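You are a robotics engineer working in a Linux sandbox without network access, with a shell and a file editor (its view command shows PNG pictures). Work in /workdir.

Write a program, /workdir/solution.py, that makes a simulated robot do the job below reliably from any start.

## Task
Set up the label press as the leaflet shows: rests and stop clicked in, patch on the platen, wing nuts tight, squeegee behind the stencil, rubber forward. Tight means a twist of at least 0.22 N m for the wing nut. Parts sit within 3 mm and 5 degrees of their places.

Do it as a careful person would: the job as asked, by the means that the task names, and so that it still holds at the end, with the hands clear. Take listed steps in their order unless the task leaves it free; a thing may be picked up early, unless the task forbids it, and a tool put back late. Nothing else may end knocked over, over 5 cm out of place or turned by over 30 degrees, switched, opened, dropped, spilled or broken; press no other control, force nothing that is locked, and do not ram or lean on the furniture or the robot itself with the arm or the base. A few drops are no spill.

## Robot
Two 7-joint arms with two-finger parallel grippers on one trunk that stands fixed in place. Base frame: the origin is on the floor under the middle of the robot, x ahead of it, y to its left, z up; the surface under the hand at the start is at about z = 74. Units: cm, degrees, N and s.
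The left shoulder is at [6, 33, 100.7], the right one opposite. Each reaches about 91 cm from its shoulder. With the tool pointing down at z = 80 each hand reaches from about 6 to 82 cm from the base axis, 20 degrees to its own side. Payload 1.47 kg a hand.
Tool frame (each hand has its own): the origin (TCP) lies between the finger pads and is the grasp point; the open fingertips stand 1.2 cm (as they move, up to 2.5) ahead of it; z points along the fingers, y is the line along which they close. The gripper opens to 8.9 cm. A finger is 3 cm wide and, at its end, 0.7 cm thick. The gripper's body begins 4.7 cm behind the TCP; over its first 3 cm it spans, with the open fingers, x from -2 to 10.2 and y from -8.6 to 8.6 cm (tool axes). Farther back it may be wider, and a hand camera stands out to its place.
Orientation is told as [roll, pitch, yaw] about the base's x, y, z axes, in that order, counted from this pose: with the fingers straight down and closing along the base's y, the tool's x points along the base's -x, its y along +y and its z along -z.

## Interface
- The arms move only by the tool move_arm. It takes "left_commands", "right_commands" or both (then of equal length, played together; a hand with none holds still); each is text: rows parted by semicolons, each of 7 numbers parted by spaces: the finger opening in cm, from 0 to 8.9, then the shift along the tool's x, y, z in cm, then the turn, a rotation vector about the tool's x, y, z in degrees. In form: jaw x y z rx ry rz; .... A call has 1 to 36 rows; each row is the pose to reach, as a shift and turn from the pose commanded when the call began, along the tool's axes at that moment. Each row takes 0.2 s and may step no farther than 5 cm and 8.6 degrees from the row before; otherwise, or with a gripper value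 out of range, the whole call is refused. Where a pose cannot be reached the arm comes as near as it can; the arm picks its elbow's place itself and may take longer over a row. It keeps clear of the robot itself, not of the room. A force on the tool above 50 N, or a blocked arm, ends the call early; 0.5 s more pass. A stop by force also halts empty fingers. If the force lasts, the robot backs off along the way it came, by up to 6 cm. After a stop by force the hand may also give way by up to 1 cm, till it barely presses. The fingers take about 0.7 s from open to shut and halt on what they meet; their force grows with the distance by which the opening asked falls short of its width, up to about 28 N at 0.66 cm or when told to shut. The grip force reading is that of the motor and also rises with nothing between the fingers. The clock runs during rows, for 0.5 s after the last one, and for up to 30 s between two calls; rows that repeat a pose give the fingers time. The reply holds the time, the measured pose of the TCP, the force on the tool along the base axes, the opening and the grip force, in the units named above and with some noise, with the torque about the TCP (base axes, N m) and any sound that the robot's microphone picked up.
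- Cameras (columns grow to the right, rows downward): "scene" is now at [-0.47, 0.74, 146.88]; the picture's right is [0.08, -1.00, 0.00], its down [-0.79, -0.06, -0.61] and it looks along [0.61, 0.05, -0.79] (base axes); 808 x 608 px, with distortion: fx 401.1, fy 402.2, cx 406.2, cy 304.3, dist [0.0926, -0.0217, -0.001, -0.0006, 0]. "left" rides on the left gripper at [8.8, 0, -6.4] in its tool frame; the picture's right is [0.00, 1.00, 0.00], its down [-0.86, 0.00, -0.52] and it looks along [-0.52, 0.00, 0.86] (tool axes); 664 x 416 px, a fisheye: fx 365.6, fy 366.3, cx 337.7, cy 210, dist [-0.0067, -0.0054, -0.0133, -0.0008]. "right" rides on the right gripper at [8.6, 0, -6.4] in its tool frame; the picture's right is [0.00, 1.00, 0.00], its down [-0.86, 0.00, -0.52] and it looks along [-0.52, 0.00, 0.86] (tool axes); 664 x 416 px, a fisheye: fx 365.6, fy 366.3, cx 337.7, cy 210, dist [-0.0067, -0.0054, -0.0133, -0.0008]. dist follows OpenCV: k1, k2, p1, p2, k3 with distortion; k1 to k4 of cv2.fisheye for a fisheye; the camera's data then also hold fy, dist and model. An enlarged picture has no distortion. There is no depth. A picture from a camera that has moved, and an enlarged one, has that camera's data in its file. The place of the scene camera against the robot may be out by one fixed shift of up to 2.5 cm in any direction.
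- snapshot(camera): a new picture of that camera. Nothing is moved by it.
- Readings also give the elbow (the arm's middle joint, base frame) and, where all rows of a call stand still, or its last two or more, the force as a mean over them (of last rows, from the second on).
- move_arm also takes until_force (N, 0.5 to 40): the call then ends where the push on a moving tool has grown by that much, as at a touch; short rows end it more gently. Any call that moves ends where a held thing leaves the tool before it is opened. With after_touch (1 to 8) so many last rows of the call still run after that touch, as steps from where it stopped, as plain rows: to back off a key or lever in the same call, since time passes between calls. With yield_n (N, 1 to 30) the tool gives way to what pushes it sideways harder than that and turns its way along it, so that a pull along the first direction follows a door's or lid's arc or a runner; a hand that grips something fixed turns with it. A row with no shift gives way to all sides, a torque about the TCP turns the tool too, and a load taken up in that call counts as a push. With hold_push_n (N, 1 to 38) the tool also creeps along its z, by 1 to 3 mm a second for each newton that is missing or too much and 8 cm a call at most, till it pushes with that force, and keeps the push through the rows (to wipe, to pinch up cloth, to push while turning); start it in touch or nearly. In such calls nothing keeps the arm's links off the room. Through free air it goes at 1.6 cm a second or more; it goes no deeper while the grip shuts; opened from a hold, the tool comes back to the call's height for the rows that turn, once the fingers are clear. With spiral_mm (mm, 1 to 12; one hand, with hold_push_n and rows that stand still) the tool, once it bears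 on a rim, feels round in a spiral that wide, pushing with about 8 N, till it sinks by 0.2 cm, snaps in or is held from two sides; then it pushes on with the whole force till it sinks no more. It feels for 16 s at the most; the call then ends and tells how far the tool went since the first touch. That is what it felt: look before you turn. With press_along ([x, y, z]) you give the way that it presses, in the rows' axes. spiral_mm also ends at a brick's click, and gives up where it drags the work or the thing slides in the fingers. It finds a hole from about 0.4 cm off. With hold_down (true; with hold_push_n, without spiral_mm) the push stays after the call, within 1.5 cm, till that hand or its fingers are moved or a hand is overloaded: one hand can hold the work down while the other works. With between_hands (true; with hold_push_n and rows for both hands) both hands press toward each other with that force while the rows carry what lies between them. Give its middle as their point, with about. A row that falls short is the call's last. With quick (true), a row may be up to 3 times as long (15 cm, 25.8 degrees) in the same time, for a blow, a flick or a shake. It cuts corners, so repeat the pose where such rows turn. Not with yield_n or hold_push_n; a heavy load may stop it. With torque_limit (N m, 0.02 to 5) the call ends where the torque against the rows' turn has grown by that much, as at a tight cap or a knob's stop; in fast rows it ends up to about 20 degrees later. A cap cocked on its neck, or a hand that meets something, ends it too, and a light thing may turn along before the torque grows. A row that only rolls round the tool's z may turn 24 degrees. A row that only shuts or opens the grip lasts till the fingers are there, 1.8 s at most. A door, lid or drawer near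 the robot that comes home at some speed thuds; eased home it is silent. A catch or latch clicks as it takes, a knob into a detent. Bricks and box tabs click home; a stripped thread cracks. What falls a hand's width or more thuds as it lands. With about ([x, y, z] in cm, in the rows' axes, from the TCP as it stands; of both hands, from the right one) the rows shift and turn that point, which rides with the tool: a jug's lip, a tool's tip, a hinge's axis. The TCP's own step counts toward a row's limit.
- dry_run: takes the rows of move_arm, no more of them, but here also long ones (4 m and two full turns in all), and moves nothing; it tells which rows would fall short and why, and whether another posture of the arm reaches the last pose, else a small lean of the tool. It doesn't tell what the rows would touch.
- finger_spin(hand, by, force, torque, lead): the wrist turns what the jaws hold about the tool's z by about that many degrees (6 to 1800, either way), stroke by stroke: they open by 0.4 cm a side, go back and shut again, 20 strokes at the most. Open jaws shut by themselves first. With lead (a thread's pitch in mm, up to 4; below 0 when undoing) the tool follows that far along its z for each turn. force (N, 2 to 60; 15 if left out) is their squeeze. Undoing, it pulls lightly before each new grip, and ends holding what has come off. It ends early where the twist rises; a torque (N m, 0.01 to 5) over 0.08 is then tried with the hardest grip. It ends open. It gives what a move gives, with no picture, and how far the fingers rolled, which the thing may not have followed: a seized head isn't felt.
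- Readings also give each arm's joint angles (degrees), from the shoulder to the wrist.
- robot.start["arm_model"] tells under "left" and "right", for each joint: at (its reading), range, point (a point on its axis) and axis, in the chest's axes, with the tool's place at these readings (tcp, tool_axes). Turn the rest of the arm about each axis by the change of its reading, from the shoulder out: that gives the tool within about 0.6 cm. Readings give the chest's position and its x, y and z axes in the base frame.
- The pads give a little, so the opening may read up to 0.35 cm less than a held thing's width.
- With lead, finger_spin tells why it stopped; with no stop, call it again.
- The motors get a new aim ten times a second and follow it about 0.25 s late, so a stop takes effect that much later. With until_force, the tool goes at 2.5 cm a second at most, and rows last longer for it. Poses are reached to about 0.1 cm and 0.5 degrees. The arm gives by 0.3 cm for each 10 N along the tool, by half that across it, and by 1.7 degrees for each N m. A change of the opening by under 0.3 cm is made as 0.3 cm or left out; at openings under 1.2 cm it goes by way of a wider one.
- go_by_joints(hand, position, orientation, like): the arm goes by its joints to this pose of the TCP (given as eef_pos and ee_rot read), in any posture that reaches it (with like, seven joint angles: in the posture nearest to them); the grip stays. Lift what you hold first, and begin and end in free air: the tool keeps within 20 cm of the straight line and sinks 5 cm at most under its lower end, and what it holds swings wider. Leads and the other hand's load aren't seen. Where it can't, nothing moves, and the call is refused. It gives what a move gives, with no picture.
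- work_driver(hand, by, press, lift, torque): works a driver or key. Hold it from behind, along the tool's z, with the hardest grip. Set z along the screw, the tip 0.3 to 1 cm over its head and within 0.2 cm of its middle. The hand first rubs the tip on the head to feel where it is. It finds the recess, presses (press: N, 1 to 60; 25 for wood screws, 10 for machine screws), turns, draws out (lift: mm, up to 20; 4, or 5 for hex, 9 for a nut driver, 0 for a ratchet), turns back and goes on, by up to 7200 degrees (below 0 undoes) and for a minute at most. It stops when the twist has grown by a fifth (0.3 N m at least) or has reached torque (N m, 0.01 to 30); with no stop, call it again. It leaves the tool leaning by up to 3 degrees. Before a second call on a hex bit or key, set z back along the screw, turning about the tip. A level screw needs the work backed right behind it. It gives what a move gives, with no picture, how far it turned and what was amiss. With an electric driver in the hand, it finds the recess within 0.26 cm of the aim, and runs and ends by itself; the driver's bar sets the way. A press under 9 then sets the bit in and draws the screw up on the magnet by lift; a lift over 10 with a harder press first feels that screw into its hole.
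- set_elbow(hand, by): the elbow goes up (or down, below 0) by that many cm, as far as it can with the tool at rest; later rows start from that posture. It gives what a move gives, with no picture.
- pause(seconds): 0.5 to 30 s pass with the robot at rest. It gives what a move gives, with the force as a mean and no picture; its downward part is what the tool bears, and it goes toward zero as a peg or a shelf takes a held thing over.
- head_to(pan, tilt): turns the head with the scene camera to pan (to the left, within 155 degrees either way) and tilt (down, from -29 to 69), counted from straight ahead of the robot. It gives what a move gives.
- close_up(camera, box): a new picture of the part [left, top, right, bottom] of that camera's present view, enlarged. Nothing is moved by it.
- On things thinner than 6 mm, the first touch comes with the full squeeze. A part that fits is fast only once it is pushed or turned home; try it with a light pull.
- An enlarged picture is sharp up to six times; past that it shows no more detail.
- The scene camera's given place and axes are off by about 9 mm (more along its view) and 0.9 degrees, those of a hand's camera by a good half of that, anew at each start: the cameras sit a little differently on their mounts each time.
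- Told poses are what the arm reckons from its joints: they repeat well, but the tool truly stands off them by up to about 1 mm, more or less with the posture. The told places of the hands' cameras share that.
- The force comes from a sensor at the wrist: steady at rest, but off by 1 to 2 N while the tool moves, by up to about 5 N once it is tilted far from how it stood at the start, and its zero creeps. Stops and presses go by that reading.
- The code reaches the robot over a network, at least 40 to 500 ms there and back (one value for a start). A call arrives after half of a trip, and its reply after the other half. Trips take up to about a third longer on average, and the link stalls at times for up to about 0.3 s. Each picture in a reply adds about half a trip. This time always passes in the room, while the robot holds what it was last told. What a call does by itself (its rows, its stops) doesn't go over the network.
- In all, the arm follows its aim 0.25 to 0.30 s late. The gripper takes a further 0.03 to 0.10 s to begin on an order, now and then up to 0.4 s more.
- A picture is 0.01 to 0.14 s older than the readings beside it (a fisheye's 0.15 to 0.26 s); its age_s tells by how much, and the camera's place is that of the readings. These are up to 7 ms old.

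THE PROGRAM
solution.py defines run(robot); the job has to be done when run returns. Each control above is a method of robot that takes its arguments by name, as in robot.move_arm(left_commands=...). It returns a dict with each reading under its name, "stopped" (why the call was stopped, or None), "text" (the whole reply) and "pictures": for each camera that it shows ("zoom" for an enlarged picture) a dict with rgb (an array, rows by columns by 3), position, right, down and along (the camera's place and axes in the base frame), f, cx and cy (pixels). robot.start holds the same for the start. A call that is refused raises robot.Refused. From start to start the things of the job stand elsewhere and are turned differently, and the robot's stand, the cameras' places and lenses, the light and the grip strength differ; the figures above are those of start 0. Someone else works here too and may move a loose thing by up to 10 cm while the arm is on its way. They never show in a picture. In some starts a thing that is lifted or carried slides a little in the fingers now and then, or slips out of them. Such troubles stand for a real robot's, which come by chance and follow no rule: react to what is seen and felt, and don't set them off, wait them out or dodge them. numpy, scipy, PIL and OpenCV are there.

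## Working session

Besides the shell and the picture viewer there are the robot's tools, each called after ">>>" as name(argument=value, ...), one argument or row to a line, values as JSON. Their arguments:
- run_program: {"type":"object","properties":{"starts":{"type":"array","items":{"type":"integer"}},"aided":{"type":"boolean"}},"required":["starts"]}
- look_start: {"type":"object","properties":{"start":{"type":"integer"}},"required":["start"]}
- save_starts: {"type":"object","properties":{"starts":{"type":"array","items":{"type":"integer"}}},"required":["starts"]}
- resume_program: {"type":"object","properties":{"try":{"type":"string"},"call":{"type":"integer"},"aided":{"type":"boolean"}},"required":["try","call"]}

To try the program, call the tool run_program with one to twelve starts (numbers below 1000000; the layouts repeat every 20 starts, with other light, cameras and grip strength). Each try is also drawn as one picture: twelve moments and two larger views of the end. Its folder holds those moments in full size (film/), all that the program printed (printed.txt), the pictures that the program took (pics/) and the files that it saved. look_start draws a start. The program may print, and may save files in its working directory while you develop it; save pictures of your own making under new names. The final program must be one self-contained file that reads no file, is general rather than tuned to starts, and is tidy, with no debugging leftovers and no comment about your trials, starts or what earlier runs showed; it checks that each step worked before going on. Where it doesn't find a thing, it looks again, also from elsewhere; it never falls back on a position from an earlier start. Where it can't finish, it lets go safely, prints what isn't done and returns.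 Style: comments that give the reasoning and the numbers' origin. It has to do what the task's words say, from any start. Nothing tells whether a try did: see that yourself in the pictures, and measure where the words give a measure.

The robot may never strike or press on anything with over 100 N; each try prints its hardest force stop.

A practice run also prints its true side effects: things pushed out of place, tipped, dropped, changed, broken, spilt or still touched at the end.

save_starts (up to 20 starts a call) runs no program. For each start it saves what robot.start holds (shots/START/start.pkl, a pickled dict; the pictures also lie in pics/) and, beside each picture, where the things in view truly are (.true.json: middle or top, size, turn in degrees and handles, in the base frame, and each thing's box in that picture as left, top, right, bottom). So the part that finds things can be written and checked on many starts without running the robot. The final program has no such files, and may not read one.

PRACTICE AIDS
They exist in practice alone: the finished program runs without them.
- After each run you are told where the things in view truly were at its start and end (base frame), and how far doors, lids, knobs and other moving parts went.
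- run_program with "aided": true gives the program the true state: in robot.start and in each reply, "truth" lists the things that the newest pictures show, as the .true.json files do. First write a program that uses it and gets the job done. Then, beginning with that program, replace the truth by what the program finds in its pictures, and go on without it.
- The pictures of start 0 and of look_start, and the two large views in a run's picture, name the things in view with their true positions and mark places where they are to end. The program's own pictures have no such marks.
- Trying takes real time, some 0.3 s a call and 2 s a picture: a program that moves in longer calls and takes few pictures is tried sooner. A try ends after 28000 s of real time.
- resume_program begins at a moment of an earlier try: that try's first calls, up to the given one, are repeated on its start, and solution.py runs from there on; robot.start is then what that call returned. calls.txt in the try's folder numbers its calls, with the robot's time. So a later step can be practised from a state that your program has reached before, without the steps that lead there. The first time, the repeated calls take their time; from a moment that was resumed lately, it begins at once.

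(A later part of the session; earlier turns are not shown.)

```bash
cd /workdir; cat src/a_geometry.py src/b_shapes.py
```

```text
import collections
import contextlib
import functools
import itertools

import cv2
import numpy as np
from numpy.linalg import inv, norm
from scipy.spatial import ConvexHull
from scipy.spatial.transform import Rotation

# ---------------------------------------------------------------------------------------------
# Poses (4 x 4 matrices; cm and degrees) and shapes made of convex solids
# ---------------------------------------------------------------------------------------------


def shift(x=0.0, y=0.0, z=0.0):
    pose = np.eye(4)
    pose[:3, 3] = x, y, z
    return pose


def turn(x=0.0, y=0.0, z=0.0):
    """The pose of a rotation vector."""
    pose = np.eye(4)
    pose[:3, :3] = cv2.Rodrigues(np.radians([x, y, z]))[0]
    return pose


def turn_of(pose):
    return Rotation.from_matrix(pose[:3, :3]).as_rotvec(degrees=True)


def carry(pose, points):
    return np.asarray(points, float) @ pose[:3, :3].T + pose[:3, 3]


def nudge(six):
    """The pose of a shift (first three numbers) and a rotation vector (last three)."""
    return shift(*six[:3]) @ turn(*six[3:6])


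def wrap(angle, period=360):
    return (angle + period / 2) % period - period / 2


def unit(vectors):
    return vectors / (norm(vectors, axis=-1, keepdims=True) + 1e-12)


def box(xs, ys, zs):
    """The corners of a box; a single number stands for the span from minus it to plus it."""
    spans = [span if np.ndim(span) else (-span, span) for span in (xs, ys, zs)]
    return np.array(list(itertools.product(*spans)), float)


def circle(radius, z, x=0.0, y=0.0, count=28):
    angles = np.arange(count) * 2 * np.pi / count
    return np.c_[x + radius * np.cos(angles), y + radius * np.sin(angles), np.full(count, z)]


def rod(radius, low, high, x=0.0, y=0.0):
    return np.vstack([circle(radius, low, x, y), circle(radius, high, x, y)])


def slab(outline, ys):
    """An outline in x and z, given a thickness along y."""
    return np.array([(x, y, z) for x, z in outline for y in ys], float)


class Shape:
    """Convex solids, plus marks: closed outlines (holes, paint) on faces that look up.

    It keeps each solid's face planes, for sight lines and clearances, and points sampled
    along all edges with their direction and the normals of the two faces that meet there.
    """

    def __init__(self, solids, marks=(), step=0.25):
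        self.solids, self.planes, rows = list(solids), [], []
        for index, solid in enumerate(self.solids):
            hull = ConvexHull(solid)
            self.planes.append(np.unique(hull.equations.round(4), axis=0))
            for face, neighbours in enumerate(hull.neighbors):
                for other in neighbours[neighbours > face]:
                    one, two = hull.equations[[face, other], :3]
                    if one @ two < 0.9999:
                        ends = solid[np.intersect1d(hull.simplices[face], hull.simplices[other])]
                        rows += self._samples(*ends, one, two, one @ two < 0.8, index, step)
        for mark in marks:
            for ends in zip(mark, np.roll(mark, 1, axis=0)):
                rows += self._samples(*ends, (0, 0, 1), (0, 0, 1), True, -1, step)
        table = np.array(rows)
        self.points, self.along = table[:, 0:3], table[:, 3:6]
        self.normals = table[:, 6:9], table[:, 9:12]
        self.sharp, self.owner = table[:, 12] > 0, table[:, 13].astype(int)
        self.corners = np.vstack(self.solids)
        self.probes = np.vstack([self.corners, self.points])
        self.middle = (self.corners.min(0) + self.corners.max(0)) / 2
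        self.radius = norm(self.corners - self.middle, axis=1).max()

    @staticmethod
    def _samples(start, end, one, two, sharp, owner, step):
        count = max(1, round(norm(end - start) / step))
        return [(*start + (end - start) * (k + 0.5) / count, *unit(end - start), *one, *two,
                 sharp, owner) for k in range(count)]

    def hides(self, eye, points, swell):
        """Which sight lines from the eye to the points pass through a solid, grown by swell."""
        hidden = np.zeros(len(points), bool)
        for planes in self.planes:
            height = planes[:, :3] @ eye + planes[:, 3] - swell
            rate = (points - eye) @ planes[:, :3].T + 1e-9
            enter = np.where(rate < 0, -height / rate, 0).max(1)
            leave = np.where(rate > 0, -height / rate, 1).min(1)
            hidden |= np.maximum(enter, 0) < np.minimum(leave, 1)
        return hidden

    def distance(self, points, cap=3.0):
        """A lower bound on how far the nearest of the points lies outside the shape, up to cap."""
        points = points[norm(points - self.middle, axis=1) < self.radius + cap]
        for solid, planes in zip(self.solids, self.planes if len(points) else []):
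            near = points[((points > solid.min(0) - cap) & (points < solid.max(0) + cap)).all(1)]
            if len(near):
                cap = min(cap, (near @ planes[:, :3].T + planes[:, 3]).max(1).min())
        return cap


def room_between(shape, pose, other, other_pose, cap):
    """The distance between two shapes, up to cap, from each one's edges to the other's faces."""
    relative = inv(other_pose) @ pose
    if norm(carry(relative, shape.middle) - other.middle) > shape.radius + other.radius + cap:
        return cap
    cap = other.distance(carry(relative, shape.probes), cap)
    return shape.distance(carry(inv(relative), other.probes), cap)


def lowest(shape, pose):
    return carry(pose, shape.corners)[:, 2].min()


# ---------------------------------------------------------------------------------------------
# What things look like. All sizes were measured with the hand cameras, to about 0.3 mm.
# The press's frame lies on the table under the hinge, with x away from the robot.
# ---------------------------------------------------------------------------------------------

BOARD_TOP = 1.8
HINGE_HEIGHT = 3.3
PLATE_TOP = 3.5
STUD_TOP = 8.5
STUDS = [(-4.0, -5.5), (-4.0, 5.5)]
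PINS = [(-15.1, -6.2), (-15.1, 6.2)]
RED_SOCKETS = [(-20.8, 7.0), (-20.8, -7.0)]
YELLOW_SOCKET = (-9.6, -11.0)

PRESS = Shape(
    [box((-23.6, 2.4), 13, (0, BOARD_TOP)), box((-5.5, -2.5), 10, (BOARD_TOP, 3.0)),
     box(1.2, (8.8, 10), (BOARD_TOP, 4.3)), box(1.2, (-10, -8.8), (BOARD_TOP, 4.3))]
    + [rod(0.39, BOARD_TOP, 3.1, *pin) for pin in PINS],
    [circle(radius, BOARD_TOP, *socket) for socket in RED_SOCKETS + [YELLOW_SOCKET]
     for radius in (1.05, 0.44)], step=0.5)
PLATE = Shape([box((-5.6, 0), 8.5, (3.1, PLATE_TOP))]
              + [rod(0.38, PLATE_TOP, STUD_TOP, *stud) for stud in STUDS], step=0.3)


def hinged(angle):
    """The hinge plate's pose in the press's frame when it is raised by this angle."""
    return shift(z=HINGE_HEIGHT) @ turn(y=angle) @ shift(z=-HINGE_HEIGHT)


# The leaflet's frame lies under the middle of its lower edge; it leans back, along x.
LEAFLET = Shape([slab([(0, 0), (0.3, 0), (19.3, 26.3), (19.1, 26.5)], (-21, 21))], step=1.0)

# The loose parts stand on their z = 0 and have their long side along y, as on the press.
WING = np.array([(0.75, 1.2), (0.85, 0.28), (1.52, 0.42), (2.08, 1.22), (2.03, 2.05),
                 (1.8, 2.3), (1.3, 2.3)])
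SHAPES = {
    "rest": Shape([rod(0.9, 1.2, 3.7), rod(0.39, 0, 1.2)], step=0.12),
    "stop": Shape([np.vstack([rod(0.8, 1.2, 4.9), circle(0.55, 5.2)]), rod(0.39, 0, 1.2)],
                  step=0.15),
    "platen": Shape([box(2.8, 7.5, (0, 2.0)), box(2.8, (4.45, 4.93), (2.0, 2.2)),
                     box(2.8, (-4.93, -4.45), (2.0, 2.2))],
                    [circle(0.46, 2.0, 0, y) for y in (-6.2, 6.2)], step=0.3),
    "patch": Shape([box(2.6, 4.25, (0, 0.5))]),
    "spacer": Shape([rod(1.2, 0, 0.8)], [circle(0.45, 0.8)], step=0.1),
    "screen": Shape([box((-7.2, 6.2), 7.8, (0, 0.15)), box((6.2, 9.4), 10, (0, 1.8)),
                     box((-9.4, -7.2), 10, (0, 1.8)), box((-7.2, 6.2), (7.8, 10), (0, 1.8)),
                     box((-7.2, 6.2), (-10, -7.8), (0, 1.8))],
                    [circle(0.5, 1.8, 7.95, y) for y in (-5.5, 5.5)], step=0.5),
    "bar": Shape([box(1.2, 8, (0, 1.0))], [circle(0.48, 1.0, 0, y) for y in (-5.5, 5.5)], step=0.3),
    "nut": Shape([rod(0.9, 0, 1.2)]
                 + [carry(turn(z=angle), slab(WING, (-0.22, 0.22))) for angle in (90, -90)],
                 [circle(0.43, 1.2)], step=0.12),
    "squeegee": Shape([box((-2.1, -0.9), 4.9, (0.55, 1.1)), box((-0.9, 2.1), 5, (0, 1.6))]),
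    "holder": Shape([box(2, 7.5, (0, 2.0))], step=0.4),
    "patch rest": Shape([box(3.5, 3, (0, 1.6))], step=0.4),
}


def fingertip(gap):
    """How far the fingertips stand ahead of the TCP: they swing on links 5.5 cm long."""
    return np.sqrt(5.5 ** 2 - (gap / 2 - 0.9) ** 2) - 3.0


def finger_solids(gap):
    """The two pads (rubber on steel), each with the thicker rib on its back."""
    tip, inner = fingertip(gap), gap / 2

    def outline(half):
        corner = ((half, 4.2), (half, 0.3), (half - 0.1, 0.1), (half - 0.3, 0))
        return [(x * side, tip - z) for x, z in corner for side in (-1, 1)]

    return [solid for side in (-1, 1) for solid in (
        np.vstack([slab(outline(1.42), side * np.array([inner + 0.06])),
                   slab(outline(1.62), side * np.array([inner + 0.12, inner + 0.71]))]),
        box(0.9, (side * inner, side * (inner + 1.4)), (tip - 4.2, tip - 1.0)))]


def hand_solids(gap):
    """Fingers, their links, the gripper's body, the camera, and the wrist behind them."""
    tip, inner = fingertip(gap), gap / 2
    links = [np.vstack([box(1.5, (side * inner, side * (inner + 2.0)), (tip - 5.3, tip - 3.9)),
                        box(0.8, (side * 3, side * min(inner + 5.2, 8.8)), (-9, tip - 7.0))])
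             for side in (-1, 1)]
    body = np.vstack([box(2.3, 5, (-6, -4.7)), box(3.8, 4.6, (-16, -15))])
    camera = np.vstack([box((7.4, 11), 1.5, (-10.5, -6.4)), box((3, 4), 1, (-14, -12))])
    return finger_solids(gap) + links + [body, camera, box((-5.8, -3), 2, (-12.2, -8.4)),
                                         carry(shift(z=-27), rod(4.6, 0, 11))[::4]]
```

```bash
cd /workdir; cat src/e_arm.py src/f_bench.py
```

```text
# ---------------------------------------------------------------------------------------------
# An arm
# ---------------------------------------------------------------------------------------------

OPEN = 8.9
DOWN = turn(y=180)  # the tool with its fingers straight down and its camera toward the robot
EYE, GAZE = np.array([8.6, 0, -6.4]), np.array([-0.518, 0, 0.855])  # the camera, in tool axes


class Trouble(Exception):
    """A step went otherwise than planned; the text says what was seen or felt."""


def rows_needed(start, goal, stride=4.0):
    """The way's length in rows, kept well within a row's limits of 5 cm and 8.6 degrees."""
    step = inv(start) @ goal
    return max(norm(step[:3, 3]) / stride, norm(turn_of(step)) / 6.5)


def between(start, goal, stride=4.0):
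    """Poses along the straight way to the goal."""
    way, spin = goal[:3, 3] - start[:3, 3], turn_of(inv(start) @ goal)
    parts = np.linspace(0, 1, int(rows_needed(start, goal, stride)) + 2)[1:]
    return [shift(*way * part) @ start @ turn(*spin * part) for part in parts]


class Arm:
    def __init__(self, robot, side):
        self.robot, self.side, self.sign = robot, side, 1 if side == "right" else -1
        self.model = {key: np.array(value) for key, value in robot.start["arm_model"][side].items()}
        self.chest = shift(*robot.start["chest position"])
        self.shoulder = carry(self.chest, self.model["point"][0])
        self.limits = (self.model["range"] + (4, -4)).T
        self.mount = np.eye(4)  # how the camera truly sits against its told pose
        self.press = self.table_tones = None  # the press's pose and the table's colour, to this arm
        self.jaw = OPEN  # the opening asked
        self.load = self.grip = self.width = None  # what it holds, its pose in the tool, the gap
        self.read(robot.start)

    def read(self, reply):
        self.reply = reply
        self.pose = shift(*reply[self.side + "_eef_pos"])
        self.pose[:3, :3] = Rotation.from_euler("xyz", reply[self.side + "_ee_rot"], True).as_matrix()
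        self.pose = self.pose @ DOWN
        self.joints = np.array(reply[self.side + "_joint angles"])
        self.gap = reply[self.side + "_finger_gap"]
        self.force = np.array(reply[self.side + "_contact_force"])
        self.torque = np.array(reply[self.side + "_wrist_torque"])

    def call(self, control, **arguments):
        """Runs a control of the robot; returns why it stopped early, or None."""
        self.read(getattr(self.robot, control)(**arguments))
        return self.reply["stopped"]

    def rows(self, steps, **options):
        """Runs rows, each a shift and a rotation vector in the tool's axes."""
        text = "; ".join(" ".join(f"{value:.3f}" for value in (self.jaw, *step)) for step in steps)
        return self.call("move_arm", **{self.side + "_commands": text}, **options)

    def play(self, poses, **options):
        """Moves through poses. They are counted from the measured pose, so that each call also
        makes up for what the last one fell short. Twenty rows keep a call's turn well under 180."""
        for first in range(0, len(poses), 20):
            steps = [inv(self.pose) @ pose for pose in poses[first:first + 20]]
            stopped = self.rows([(*step[:3, 3], *turn_of(step)) for step in steps], **options)
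            if stopped:
                return stopped
        return None

    def move(self, goal, stride=4.0, **options):
        return self.play(between(self.pose, goal, stride), **options)

    def home_in(self, goal):
        """Goes to a near pose exactly: the joints stick, and stop up to 1 mm short at first."""
        for _ in range(5):
            miss = inv(self.pose) @ goal
            if norm(miss[:2, 3]) < 0.03 and abs(miss[2, 3]) < 0.05 and norm(turn_of(miss)) < 0.3:
                break
            self.play(between(self.pose, goal, 1.0) + [goal])

    def set_jaw(self, opening):
        self.jaw = min(opening, OPEN)
        self.rows([np.zeros(6)] * 2)

    def look(self, half=220):
        """A picture of the middle of the camera's field, 2 * half of its pixels wide."""
        self.call("pause", seconds=0.5)  # a picture is up to 0.26 s older than its readings
        column, row = 338, 210
        box_ = [column - half, max(row - half, 0), column + half, min(row + half, 416)]
        return View(self.robot.close_up(camera=self.side, box=box_)["pictures"]["zoom"], self)

    def chain(self, joints):
        """The tool's pose at these joint angles, and each joint's point and axis."""
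        pose, points, axes = self.chest, [], []
        for axis, point, angle in zip(self.model["axis"], self.model["point"], joints - self.model["at"]):
            points.append(carry(pose, point))
            axes.append(pose[:3, :3] @ axis)
            hinge = turn(*axis * angle)
            hinge[:3, 3] = point - hinge[:3, :3] @ point
            pose = pose @ hinge
        tool = shift(*self.model["tcp"])
        tool[:3, :3] = self.model["tool_axes"].T
        return pose @ tool, np.array(points), np.array(axes)

    def azimuth(self, point):
        return np.degrees(np.arctan2(point[1] - self.shoulder[1], point[0] - self.shoulder[0]))

    def posture(self, goal, seed=None):
        """Joint angles that reach the pose, or None. Damped least squares, by default from the
        plain posture with the elbow up in the upright plane through the wrist."""
        if seed is None:
            azimuth, upright = self.azimuth(carry(goal, (0, 0, -20))), goal @ DOWN
            yaw = np.degrees(np.arctan2(upright[1, 0] - upright[0, 1], upright[0, 0] + upright[1, 1]))
            seed = (self.sign * azimuth, 5, 0, 105, 0, 75, wrap(self.sign * (azimuth - yaw) - 180))
        joints = np.array(seed, float)
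        for _ in range(40):
            joints = np.clip(joints, *self.limits)
            pose, points, axes = self.chain(joints)
            miss = np.r_[goal[:3, 3] - pose[:3, 3], 20 * np.radians(turn_of(goal @ inv(pose)))]
            if norm(miss) < 0.02:
                return joints
            slopes = np.vstack([np.cross(axes, pose[:3, 3] - points).T, 20 * axes.T])
            for _ in range(2):  # the second time without the joints that are at their limits
                step = np.degrees(slopes.T @ np.linalg.solve(slopes @ slopes.T + np.eye(6), miss))
                slopes[:, np.where(step < 0, joints <= self.limits[0], joints >= self.limits[1])] = 0
            joints = joints + step * 20 / max(20, *np.abs(step))
        return None

    def sweep(self, start, goal):
        """The tool's poses as all joints turn evenly from one pose to the other, or None. Unlike
        the straight way, it never winds the wrist past its limit."""
        first, last = self.posture(start, self.joints), self.posture(goal)
        if first is None or last is None:
            return None
        poses = [self.chain(joints)[0] for joints in np.linspace(first, last, 9)]
        count = int(8 * max(map(rows_needed, poses, poses[1:]))) + 2
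        return [self.chain(joints)[0] for joints in np.linspace(first, last, count)]

    def resume_posture(self):
        """Rows let the elbow drift, which costs reach and wrist range; this brings it back."""
        joints = self.posture(self.pose)
        if joints is not None and np.abs(joints - self.joints).max() > 12:
            angles = Rotation.from_matrix((self.pose @ DOWN)[:3, :3]).as_euler("xyz", True)
            with contextlib.suppress(self.robot.Refused):
                self.call("go_by_joints", hand=self.side, position=self.pose[:3, 3].tolist(),
                          orientation=angles.tolist(), like=joints.tolist())

    def upright(self, point, twist):
        """The tool pointing down at a point, with the camera turned by twist from the shoulder's
        side; the wrist allows twists from about 15 to 345."""
        return shift(*point) @ turn(z=self.azimuth(point) - self.sign * twist) @ DOWN

    def aimed(self, point, distance, twist, pitch):
        """The tool's pose from which the camera looks at a point; pitch steepens its gaze."""
        return self.upright(point, twist) @ turn(y=pitch) @ shift(*-(EYE + distance * GAZE))


# ---------------------------------------------------------------------------------------------
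# The bench: what stands where, and how the hands get round it
# ---------------------------------------------------------------------------------------------

class Thing:
    def __init__(self, name, pose):
        self.name, self.shape, self.pose = name, SHAPES[name], pose
        self.placed = False

    @property
    def middle(self):
        return carry(self.pose, self.shape.middle)


class Bench:
    def __init__(self, robot):
        self.arms = [Arm(robot, "right"), Arm(robot, "left")]
        self.level = 74.0  # the table's height as the task gives it, until it is measured
        self.press = self.leaflet = None
        self.plate_angle = 70.0  # as the leaflet's first picture has it, until it is measured
        self.things = []

    def obstacles(self, but=None):
        """(shape, pose) of all that is known to stand on the table."""
        held = [arm.load for arm in self.arms]
        found = [(thing.shape, thing.pose) for thing in self.things if thing not in [but, *held]]
        if self.press is not None:
            found += [(PRESS, self.press), (PLATE, self.press @ hinged(self.plate_angle))]
        return found + ([] if self.leaflet is None else [(LEAFLET, self.leaflet)])

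    def room(self, shape, pose, but=None, cap=3.0):
        """How much room a shape at this pose has, up to cap."""
        cap = min(cap, lowest(shape, pose) - self.level)
        for other in self.obstacles(but):
            cap = room_between(shape, pose, *other, cap)
        return cap

    @staticmethod
    def bodies(arm, pose):
        """The shapes that go with the tool at this pose: the hand and what it holds."""
        hand = [(hand_shape(round(arm.gap, 1)), pose)]
        return hand + ([(arm.load.shape, pose @ arm.grip)] if arm.load else [])

    def tool_room(self, arm, pose):
        return min(self.room(*body) for body in self.bodies(arm, pose))

    def route(self, arm, goal):
        """Two runs of poses that lead to the goal: up and across with 2 cm of room, and down.

        The lowest way is taken, so that what slips out falls least; 4.5 cm clears any loose part
        that someone has moved. Failing that, the hand also draws back toward the shoulder, which
        lets it rise higher and keeps it off the leaflet.
        """
        def aloft(pose, height, retreat):
            rise = self.level + height - min(lowest(*body) for body in self.bodies(arm, pose))
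            back = retreat * unit((arm.shoulder - pose[:3, 3])[:2])
            return shift(*back, max(rise, 0)) @ pose

        def is_clear(poses, needed):
            return all(self.tool_room(arm, pose) >= needed for pose in poses)

        leaving, arriving = [min(self.tool_room(arm, pose), 2.0) - 0.3 for pose in (arm.pose, goal)]
        for retreats in ((0, 0), (0, 8), (8, 0), (8, 8), (18, 18)):
            for height in (4.5, 8, 12, 17):
                start, end = aloft(arm.pose, height, retreats[0]), aloft(goal, height, retreats[1])
                across = is_clear([start, end], 2.0) and arm.sweep(start, end)
                if (across and is_clear(across, 2.0)
                        and is_clear(between(arm.pose, start, 1.5), leaving)
                        and is_clear(between(end, goal, 1.5), arriving)):
                    return between(arm.pose, start) + across[1:]
        raise Trouble(f"the {arm.side} hand has no clear way to {goal[:3, 3].round()}")

    def travel(self, arm, goal):
        """Brings a hand to the goal, after getting the other one out of the way."""
        for other in self.arms:
            if other is not arm:
                self.park(other)
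        self.go(arm, goal)

    def go(self, arm, goal):
        stopped = arm.play(self.route(arm, goal))
        if not stopped:
            arm.resume_posture()
            stopped = arm.move(goal)
        if stopped or rows_needed(arm.pose, goal, 1.0) > 1:
            raise Trouble(f"the {arm.side} hand did not get to {goal[:3, 3].round()}: {stopped}")

    def park(self, arm):
        """Beside its shoulder, 26 cm over the table, a hand is clear of the work and the other."""
        place = arm.upright((28, -42 * arm.sign, self.level + 26), 25)
        if rows_needed(arm.pose, place) > 1:
            self.go(arm, place)

    def lookouts(self, arm, point, distance, twists):
        """Poses that the arm reaches, with room, and from which its camera sees the point."""
        for twist in twists:
            for pitch in (8, -8, -22):
                pose = arm.aimed(point, distance, twist, pitch)
                screens = [(shape, inv(place)) for shape, place in self.obstacles()
                           if shape in (LEAFLET, PLATE)]
                if (not any(shape.hides(carry(back, carry(pose, EYE)), carry(back, [point]), 0.5)[0]
                            for shape, back in screens)
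                        and self.room(hand_shape(OPEN), pose) >= 3 and arm.posture(pose) is not None):
                    yield pose
                    break

    def look_from(self, arm, pose, half=220):
        if arm.jaw < OPEN:
            arm.set_jaw(OPEN)
        self.travel(arm, pose)
        return arm.look(half)

    def inspect(self, point, distance, count=2, arm=None):
        """Pictures of a point from different sides, taken by the nearer arm unless one is given."""
        arm = arm or min(self.arms, key=lambda arm: norm(arm.shoulder - point))
        poses = self.lookouts(arm, point, distance, (25, 115, 205, 295, 70, 335))
        return [self.look_from(arm, pose) for pose in itertools.islice(poses, count)]
```

```bash
cd /workdir; cat src/c_vision.py src/d_finding.py
```

```text
# ---------------------------------------------------------------------------------------------
# Seeing: pictures, and fitting shapes to their edges
# ---------------------------------------------------------------------------------------------

@functools.lru_cache(maxsize=None)
def hand_shape(gap, whole=True):
    """The whole hand, or only what its own camera can see of it."""
    return Shape(hand_solids(gap)[:None if whole else 7], step=0.8)


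def pad_outline(gap):
    """The pads, with only those edges that stand free against the room: their last 2.8 cm."""
    pads = Shape([pad - (0, 0, 0.1) for pad in finger_solids(gap)[::2]], step=0.15)
    pads.sharp[:] = False
    pads.normals[0][pads.points[:, 2] < fingertip(gap) - 2.8] = 0
    pads.normals[1][pads.points[:, 2] < fingertip(gap) - 2.8] = 0
    return pads


class View:
    """An enlarged picture of a hand camera (a plain pinhole), with the hand's state."""

    def __init__(self, picture, arm):
        self.arm, self.hand, self.gap = arm, arm.pose.copy(), round(arm.gap, 1)
        self.rgb, self.focal = picture["rgb"], picture["f"]
        self.centre = np.array([picture["cx"], picture["cy"]])
        self.told = shift(*picture["position"])
        axes = np.c_[picture["right"], picture["down"], picture["along"]]
        self.told[:3, :3] = Rotation.from_matrix(axes).as_matrix()
        # In logarithms, shade changes only the first channel, the brightness; the other two
        # are red against green and green against blue.
        red, green, blue = cv2.split(np.log(cv2.GaussianBlur(np.float32(self.rgb), (0, 0), 1) + 6))
        self.tones = cv2.merge([(red + green + blue) / 3, red - green, green - blue])
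        weighted = self.tones * np.float32([1, 2, 2])
        self.slopes = [cv2.Sobel(weighted, -1, *axis, scale=0.125) for axis in ((1, 0), (0, 1))]
        self.cover([])

    def cover(self, things):
        """Masks the pixels of the hand and of these things, for the search by colour."""
        self.maps, self.mask = {}, np.ones(self.rgb.shape[:2], np.float32)
        for shape, pose in [(hand_shape(self.gap, False), self.hand), *things]:
            for solid in shape.solids:
                fill(self.mask, self.pixels(carry(pose, solid)), 0)
        self.mask = cv2.erode(self.mask, np.ones((5, 5)))

    @property
    def camera(self):
        return self.told @ self.arm.mount

    def project(self, local):
        """The pixels of points given in the camera's frame."""
        return self.centre + self.focal * local[..., :2] / np.maximum(local[..., 2:], 0.1)

    def pixels(self, points):
        return self.project(carry(inv(self.camera), points))

    def ground(self, pixels, height):
        """Where the sight lines of these pixels meet the level plane at this height."""
        camera, pixels = self.camera, np.atleast_2d(pixels)
        rays = np.c_[(pixels - self.centre) / self.focal, np.ones(len(pixels))] @ camera[:3, :3].T
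        return camera[:3, 3] + rays * (height - camera[2, 3]) / np.minimum(rays[:, 2:], -1e-3)

    def holds(self, pixels, margin=4):
        return ((pixels > margin) & (pixels < np.array(self.rgb.shape[1::-1]) - margin)).all(-1)

    def clear(self, points, others, swell=0.1):
        """Which points lie in the picture, hidden neither by the hand nor by the other things."""
        clear, eye = self.holds(self.pixels(points)), self.camera[:3, 3]
        for shape, pose in [(hand_shape(self.gap, False), self.hand), *others]:
            back = inv(pose)
            clear[clear] = ~shape.hides(carry(back, eye), carry(back, points[clear]), swell)
        return clear

    def edges(self, shape, pose, others):
        """The shape's edge samples that show: its outline, and its sharp edges that face us."""
        eye = carry(inv(pose), self.camera[:3, 3])
        sight = unit(eye - shape.points)
        one, two = [(sight * normal).sum(1) > 0 for normal in shape.normals]
        shows = (one != two) | (one & shape.sharp)
        shows[shows] = ~shape.hides(eye, shape.points[shows], -0.02)
        if others is not None:
            shows[shows] = self.clear(carry(pose, shape.points[shows]), others)
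        return shows

    def contrast(self, pixels, normals):
        """How sharply the colour changes along the normals, less its change across them."""
        across, down = [sample(slope, pixels) for slope in self.slopes]
        x, y = normals[..., :1], normals[..., 1:]
        return np.maximum(norm(across * x + down * y, axis=-1)
                          - 0.7 * norm(down * x - across * y, axis=-1), 0)


def sample(image, pixels):
    return cv2.remap(image, np.float32(pixels), None, cv2.INTER_LINEAR)


def fill(canvas, corners, value):
    cv2.fillConvexPoly(canvas, cv2.convexHull(np.int32(np.clip(corners, -4e3, 4e3) * 8)), value, 8, 3)


def edge_normals(view, shape, shows, local):
    """The pixels of the chosen edge samples, and the normals of the edges in the picture."""
    pixels = view.project(carry(local, shape.points[shows]))
    along = unit(view.project(carry(local, shape.points[shows] + 0.01 * shape.along[shows])) - pixels)
    return pixels, along[:, ::-1] * (1, -1)


def align(sights, spread, reach):
    """Finds the unknowns that lay shapes best on the edges in pictures.

    A sight is (view, shape, placing, others): placing(unknowns) gives the shape's pose in the
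    camera's frame, others may hide it. The unknowns start at zero, within their spread. Every
    edge near a sample pulls at it, the nearer the more; the range of that pull shrinks from
    reach (cm) to 0.2 mm. Returns the unknowns and the share of samples that found an edge.
    """
    spread = np.asarray(spread, float)
    unknowns, share = np.zeros(len(spread)), 0.0
    for width in np.geomspace(reach, 0.02, 2 + int(np.log2(reach / 0.02))):
        rows = [edge_rows(*sight, unknowns, spread, width) for sight in sights]
        rows = [row for row in rows if row]
        if not rows:
            break
        slopes, offsets, weights, widths = [np.concatenate(column) for column in zip(*rows)]
        step = np.zeros(len(spread))
        for _ in range(6):
            pull = weights * np.exp(-0.5 * ((offsets - (slopes @ step)[:, None]) / widths) ** 2)
            pull /= pull.sum(1, keepdims=True) + 0.1
            share = pull.sum(1).mean()
            pull /= widths ** 2
            step = np.linalg.solve(slopes.T * pull.sum(1) @ slopes + np.diag(spread ** -2.0),
                                   slopes.T @ (pull * offsets).sum(1) - unknowns / spread ** 2)
        unknowns += step
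    return unknowns, share


def edge_rows(view, shape, placing, others, unknowns, spread, width):
    """For each sample: how the unknowns move it along its normal, and the edges found there."""
    local = placing(unknowns)
    shows = view.edges(shape, view.camera @ local, others)
    if shows.sum() < 5:
        return None
    points = shape.points[shows]
    pixels, normals = edge_normals(view, shape, shows, local)
    slopes = np.stack([((view.project(carry(placing(unknowns + 1e-3 * delta), points)) - pixels)
                        * normals).sum(1) / 1e-3 for delta in np.eye(len(spread))], axis=1)
    widths = np.maximum(width * view.focal / carry(local, points)[:, 2:], 0.8)
    steps = np.linspace(-1, 1, 41) * np.maximum(3 * widths, 6)
    profile = view.contrast(pixels[:, None] + steps[..., None] * normals[:, None], normals[:, None])
    before, here, after = profile[:, :-2], profile[:, 1:-1], profile[:, 2:]
    peaks = (here > before) & (here >= after)
    vertex = 0.5 * (before - after) / np.minimum(before - 2 * here + after, -1e-6)
    offsets = steps[:, 1:-1] + peaks * vertex * (steps[:, 1:2] - steps[:, :1])
    # Wood grain stays under a contrast of about 0.03 a pixel; real edges lie well over it.
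    return slopes, offsets, peaks * here ** 2 / (here ** 2 + 0.05 ** 2), widths


# ---------------------------------------------------------------------------------------------
# Finding things by their colours
# ---------------------------------------------------------------------------------------------

# Red against green and green against blue, counted from the table's own colour, which takes the
# colour cast of light and camera out; then the least brightness, counted likewise.
TINTS = {
    "red": (0.75, 0.0, -9), "orange": (0.40, 0.55, -9), "yellow": (0.06, 0.80, -9),
    "green": (-0.85, 0.22, -9), "violet": (-0.07, -0.67, -9), "blue": (-0.50, -0.45, -9),
    "grey": (-0.18, -0.18, -9), "paper": (-0.14, -0.16, 0.15), "pine": (0.05, 0.24, -9),
    "brown": (0.18, 0.13, -9), "board": (0.01, 0.13, -9),
}

UPRIGHT = np.eye(4)


class Kind:
    """A sort of thing: its shape, its solids' tints (the first is the one to look for), and the
    ways it can rest on a level surface, each with the turn after which it looks the same."""

    def __init__(self, shape, tints, restings):
        self.shape, self.tints, self.restings = shape, tints, restings


def on_its_side(radius, middle):
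    return shift(z=radius) @ turn(y=90) @ shift(z=-middle)


IN_HOLDER = shift(z=0.8)
ON_PATCH_REST = shift(z=1.6)
KINDS = {
    "rest": Kind(SHAPES["rest"], ["red", "grey"], [(IN_HOLDER, 0), (on_its_side(0.9, 2.4), 360)]),
    "stop": Kind(SHAPES["stop"], ["yellow", "grey"], [(IN_HOLDER, 0), (on_its_side(0.8, 3.2), 360)]),
    "platen": Kind(SHAPES["platen"], ["grey", "green", "green"], [(UPRIGHT, 180)]),
    "patch": Kind(SHAPES["patch"], ["grey"], [(ON_PATCH_REST, 180), (UPRIGHT, 180)]),
    "spacer": Kind(SHAPES["spacer"], ["orange"], [(UPRIGHT, 0)]),
    "screen": Kind(SHAPES["screen"], ["violet"] + 4 * ["pine"], [(UPRIGHT, 360)]),
    "bar": Kind(SHAPES["bar"], ["grey"], [(UPRIGHT, 180)]),
    "nut": Kind(SHAPES["nut"], 3 * ["yellow"], [(UPRIGHT, 180), (on_its_side(0.9, 1.15), 360)]),
    "squeegee": Kind(SHAPES["squeegee"], ["green", "brown"], [(UPRIGHT, 360)]),
    "holder": Kind(SHAPES["holder"], ["pine"], [(UPRIGHT, 180)]),
}

# Of the press only the flat parts count here, so that its image keeps its form as it slides.
SOCKETS = Shape([rod(1.05, BOARD_TOP, 1.9, *socket) for socket in RED_SOCKETS + [YELLOW_SOCKET]])
FITTINGS = Shape(PRESS.solids[1:4], step=2)
PRESS_KIND = Kind(Shape(PRESS.solids[:2] + SOCKETS.solids, step=2),
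                  ["board", "grey", "red", "red", "yellow"], [(UPRIGHT, 360)])


def likeness(view, tint):
    """For each pixel, from -1 to 1, whether it has this tint; 0 where the view is masked."""
    if tint not in view.maps:
        tones = view.tones - view.arm.table_tones
        colour = np.float32(TINTS[tint][:2])
        part = tones[..., 1:] @ colour / (colour @ colour)
        astray = np.abs(tones[..., 1:] @ (unit(colour)[::-1] * np.float32([1, -1])))
        allowed = 0.05 + 0.2 * norm(colour) * np.clip(part, 0.7, 1.5)
        alike = np.float32(np.clip(np.minimum.reduce([
            5 * (part - 0.5), 5 * (2.1 - part), 4 * (1 - astray / allowed),
            10 * (tones[..., 0] - TINTS[tint][2])]), -1, 1))
        if tint == "paper":  # without specks, and with the leaflet's drawings filled in
            alike = cv2.morphologyEx(alike, cv2.MORPH_OPEN, np.ones((5, 5)))
            alike = cv2.morphologyEx(alike, cv2.MORPH_CLOSE, np.ones((41, 41)))
        view.maps[tint] = view.mask * alike
    return view.maps[tint]


class Chart:
    """A square of the picture, redrawn on a level plane, in which to slide a thing's image."""

    def __init__(self, view, kind, pose, span):
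        self.kind, self.eye = kind, view.camera[:3, 3]
        self.centre = carry(pose, kind.shape.solids[0].mean(0))
        self.cell = kind.shape.radius / 24
        self.half, self.span = 36, int(span / self.cell)
        steps = np.arange(-self.half - self.span, self.half + self.span + 1) * self.cell
        pixels = view.pixels(self.centre + np.stack(np.meshgrid(steps, steps, [0.0]), -1)[:, :, 0])
        self.maps = {tint: sample(likeness(view, tint), pixels) for tint in kind.tints}

    def weights(self, pose):
        """An image of weights for each tint: half of them ask for the right tints inside the
        thing's image, half for the absence of its main tint around it."""
        labels = np.zeros((2 * self.half + 1,) * 2, np.uint8)
        solids = [carry(pose, solid) for solid in self.kind.shape.solids]
        names = list(self.maps)
        for index in np.argsort([solid[:, 2].max() for solid in solids]):
            rays = solids[index] - self.eye
            flat = self.eye + rays * (self.centre[2] - self.eye[2]) / np.minimum(rays[:, 2:], -1)
            fill(labels, (flat - self.centre)[:, :2] / self.cell + self.half,
                 names.index(self.kind.tints[index]) + 1)
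        around = (cv2.dilate(labels, np.ones((7, 7))) > 0) & (labels == 0)
        inside = [labels == index + 1 for index in range(len(self.maps))]
        roots = np.sqrt([part.sum() + 1e-6 for part in inside])
        weights = [part / root / roots.sum() for part, root in zip(inside, roots)]
        weights[0] -= around / max(around.sum(), 1)
        return np.float32(weights) / 2

    def slide(self, pose):
        """The best agreement, from -1 to 1, and the shifted pose that has it."""
        total = sum(cv2.matchTemplate(tinted, weights, cv2.TM_CCORR)
                    for tinted, weights in zip(self.maps.values(), self.weights(pose)))
        _, score, _, place = cv2.minMaxLoc(total)
        return score, shift(*(np.array(place) - self.span) * self.cell) @ pose


def agreement(views, kind, pose, others):
    """How well a thing at this pose explains the colours, over all pictures that show it."""
    points = carry(pose, kind.shape.points[::len(kind.shape.points) // 40])
    total = weight = 0.0
    for view in views:
        share = view.clear(points, []).mean() if norm(view.camera[:3, 3] - pose[:3, 3]) < 65 else 0
        if share > 0.4 and view.clear(points, others, -0.1).mean() > 0.6 * share:
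            total += Chart(view, kind, pose, kind.shape.radius / 12).slide(pose)[0]
            weight += share
    return total / max(weight, 0.8)


def guesses(view, kind, pixel, level, span):
    """Poses in which a thing on this level would best match the colours near a pixel. Colour
    alone may not tell its front from its back, so the best of each facing is given."""
    for resting, period in kind.restings:
        middle = carry(resting, kind.shape.solids[0].mean(0))
        place = shift(*view.ground(pixel, level + middle[2])[0, :2], level)
        centred = shift(*-middle[:2]) @ resting
        chart = Chart(view, kind, place @ centred, span)
        fits = sorted((chart.slide(place @ turn(z=yaw) @ centred)
                       for yaw in range(0, period or 1, 15 if kind.shape.radius < 4 else 6)),
                      key=lambda fit: -fit[0])
        turned = [fit for fit in fits if (fit[1][:3, :3] * fits[0][1][:3, :3]).sum() < 0]
        yield from (pose for score, pose in fits[:1] + turned[:1]
                    if score > max(0.3, fits[0][0] - 0.15))


def blobs(view, kind, level):
    """The middles of the patches of the kind's main tint that are of a plausible size."""
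    tinted = cv2.morphologyEx(np.uint8(likeness(view, kind.tints[0]) > 0), cv2.MORPH_OPEN,
                              np.ones((3, 3)))
    _, _, stats, middles = cv2.connectedComponentsWithStats(tinted)
    size = np.sort(np.ptp(kind.shape.solids[0], axis=0))
    depths = carry(inv(view.camera), view.ground(middles, level + 1))[:, 2]
    areas = stats[:, cv2.CC_STAT_AREA] * (depths / view.focal) ** 2 / (size[1] * size[2])
    return middles[1:][((areas > 0.2) & (areas < 8) & (depths < 60))[1:]]


def settle(views, shape, pose, others, reach, free=(1, 1, 0, 0, 0, 5)):
    """Fits a pose to the edges, about the shape's middle and within the spread that free gives
    (shifts, then turns): (pose, share of its edges found)."""
    middle, free = shift(*carry(pose, shape.middle)), np.array(free, float)

    def moved(step):
        six = np.zeros(6)
        six[free > 0] = step
        return middle @ nudge(six) @ inv(middle) @ pose

    step, share = align([(view, shape, lambda step, back=inv(view.camera): back @ moved(step), others)
                         for view in views], free[free > 0], reach)
    return moved(step), share


def rank(views, kind, poses, others, count=6):
    """Of guessed poses, the best few fitted to the edges: [(score up to 1, pose)], best first."""
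    distinct, results = [], []
    for score, pose in sorted(((agreement(views, kind, pose, others), pose) for pose in poses),
                              key=lambda fit: -fit[0]):
        corners = carry(pose, kind.shape.corners)
        if score > 0.35 and all(np.abs(corners - other).max() > 0.4 + kind.shape.radius / 8
                                for other in distinct):
            distinct.append(corners)
            pose, share = settle(views, kind.shape, pose, others, 0.06 + kind.shape.radius / 30)
            results.append((0.7 * agreement(views, kind, pose, others) + 0.3 * share, pose))
            if len(results) == count:
                break
    return sorted(results, key=lambda result: -result[0])


def find_leaflet(views, press):
    """The leaflet's pose behind the press: the place where there is paper just inside its lower
    and side edges, and none just outside."""
    def on_sheet(across, up):
        return 0.585 * up, across, 0.811 * up

    pairs = np.array([(on_sheet(y, 1.5), (-1.5, y, 0)) for y in range(-18, 19, 4)]
                     + [(on_sheet(19.5 * side, up), on_sheet(22.5 * side, up))
                        for side in (-1, 1) for up in range(2, 20, 3)])
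    poses = np.array([press @ shift(x, y) @ turn(z=yaw) for x, y, yaw in itertools.product(
        np.arange(0, 26, 1.5), np.arange(-27, 28, 1.5), range(-36, 37, 4))])
    points = np.einsum("nij,kj->nki", poses[:, :3, :3], pairs.reshape(-1, 3)) + poses[:, None, :3, 3]
    scores = 0
    for view in views:
        paper = sample(likeness(view, "paper"), view.pixels(points))
        inside, outside = paper[:, 0::2], paper[:, 1::2]
        scores = scores + ((inside - outside) * np.abs(inside * outside)).sum(1)
    return settle(views, LEAFLET, poses[np.argmax(scores)], [], 0.8)[0]
```

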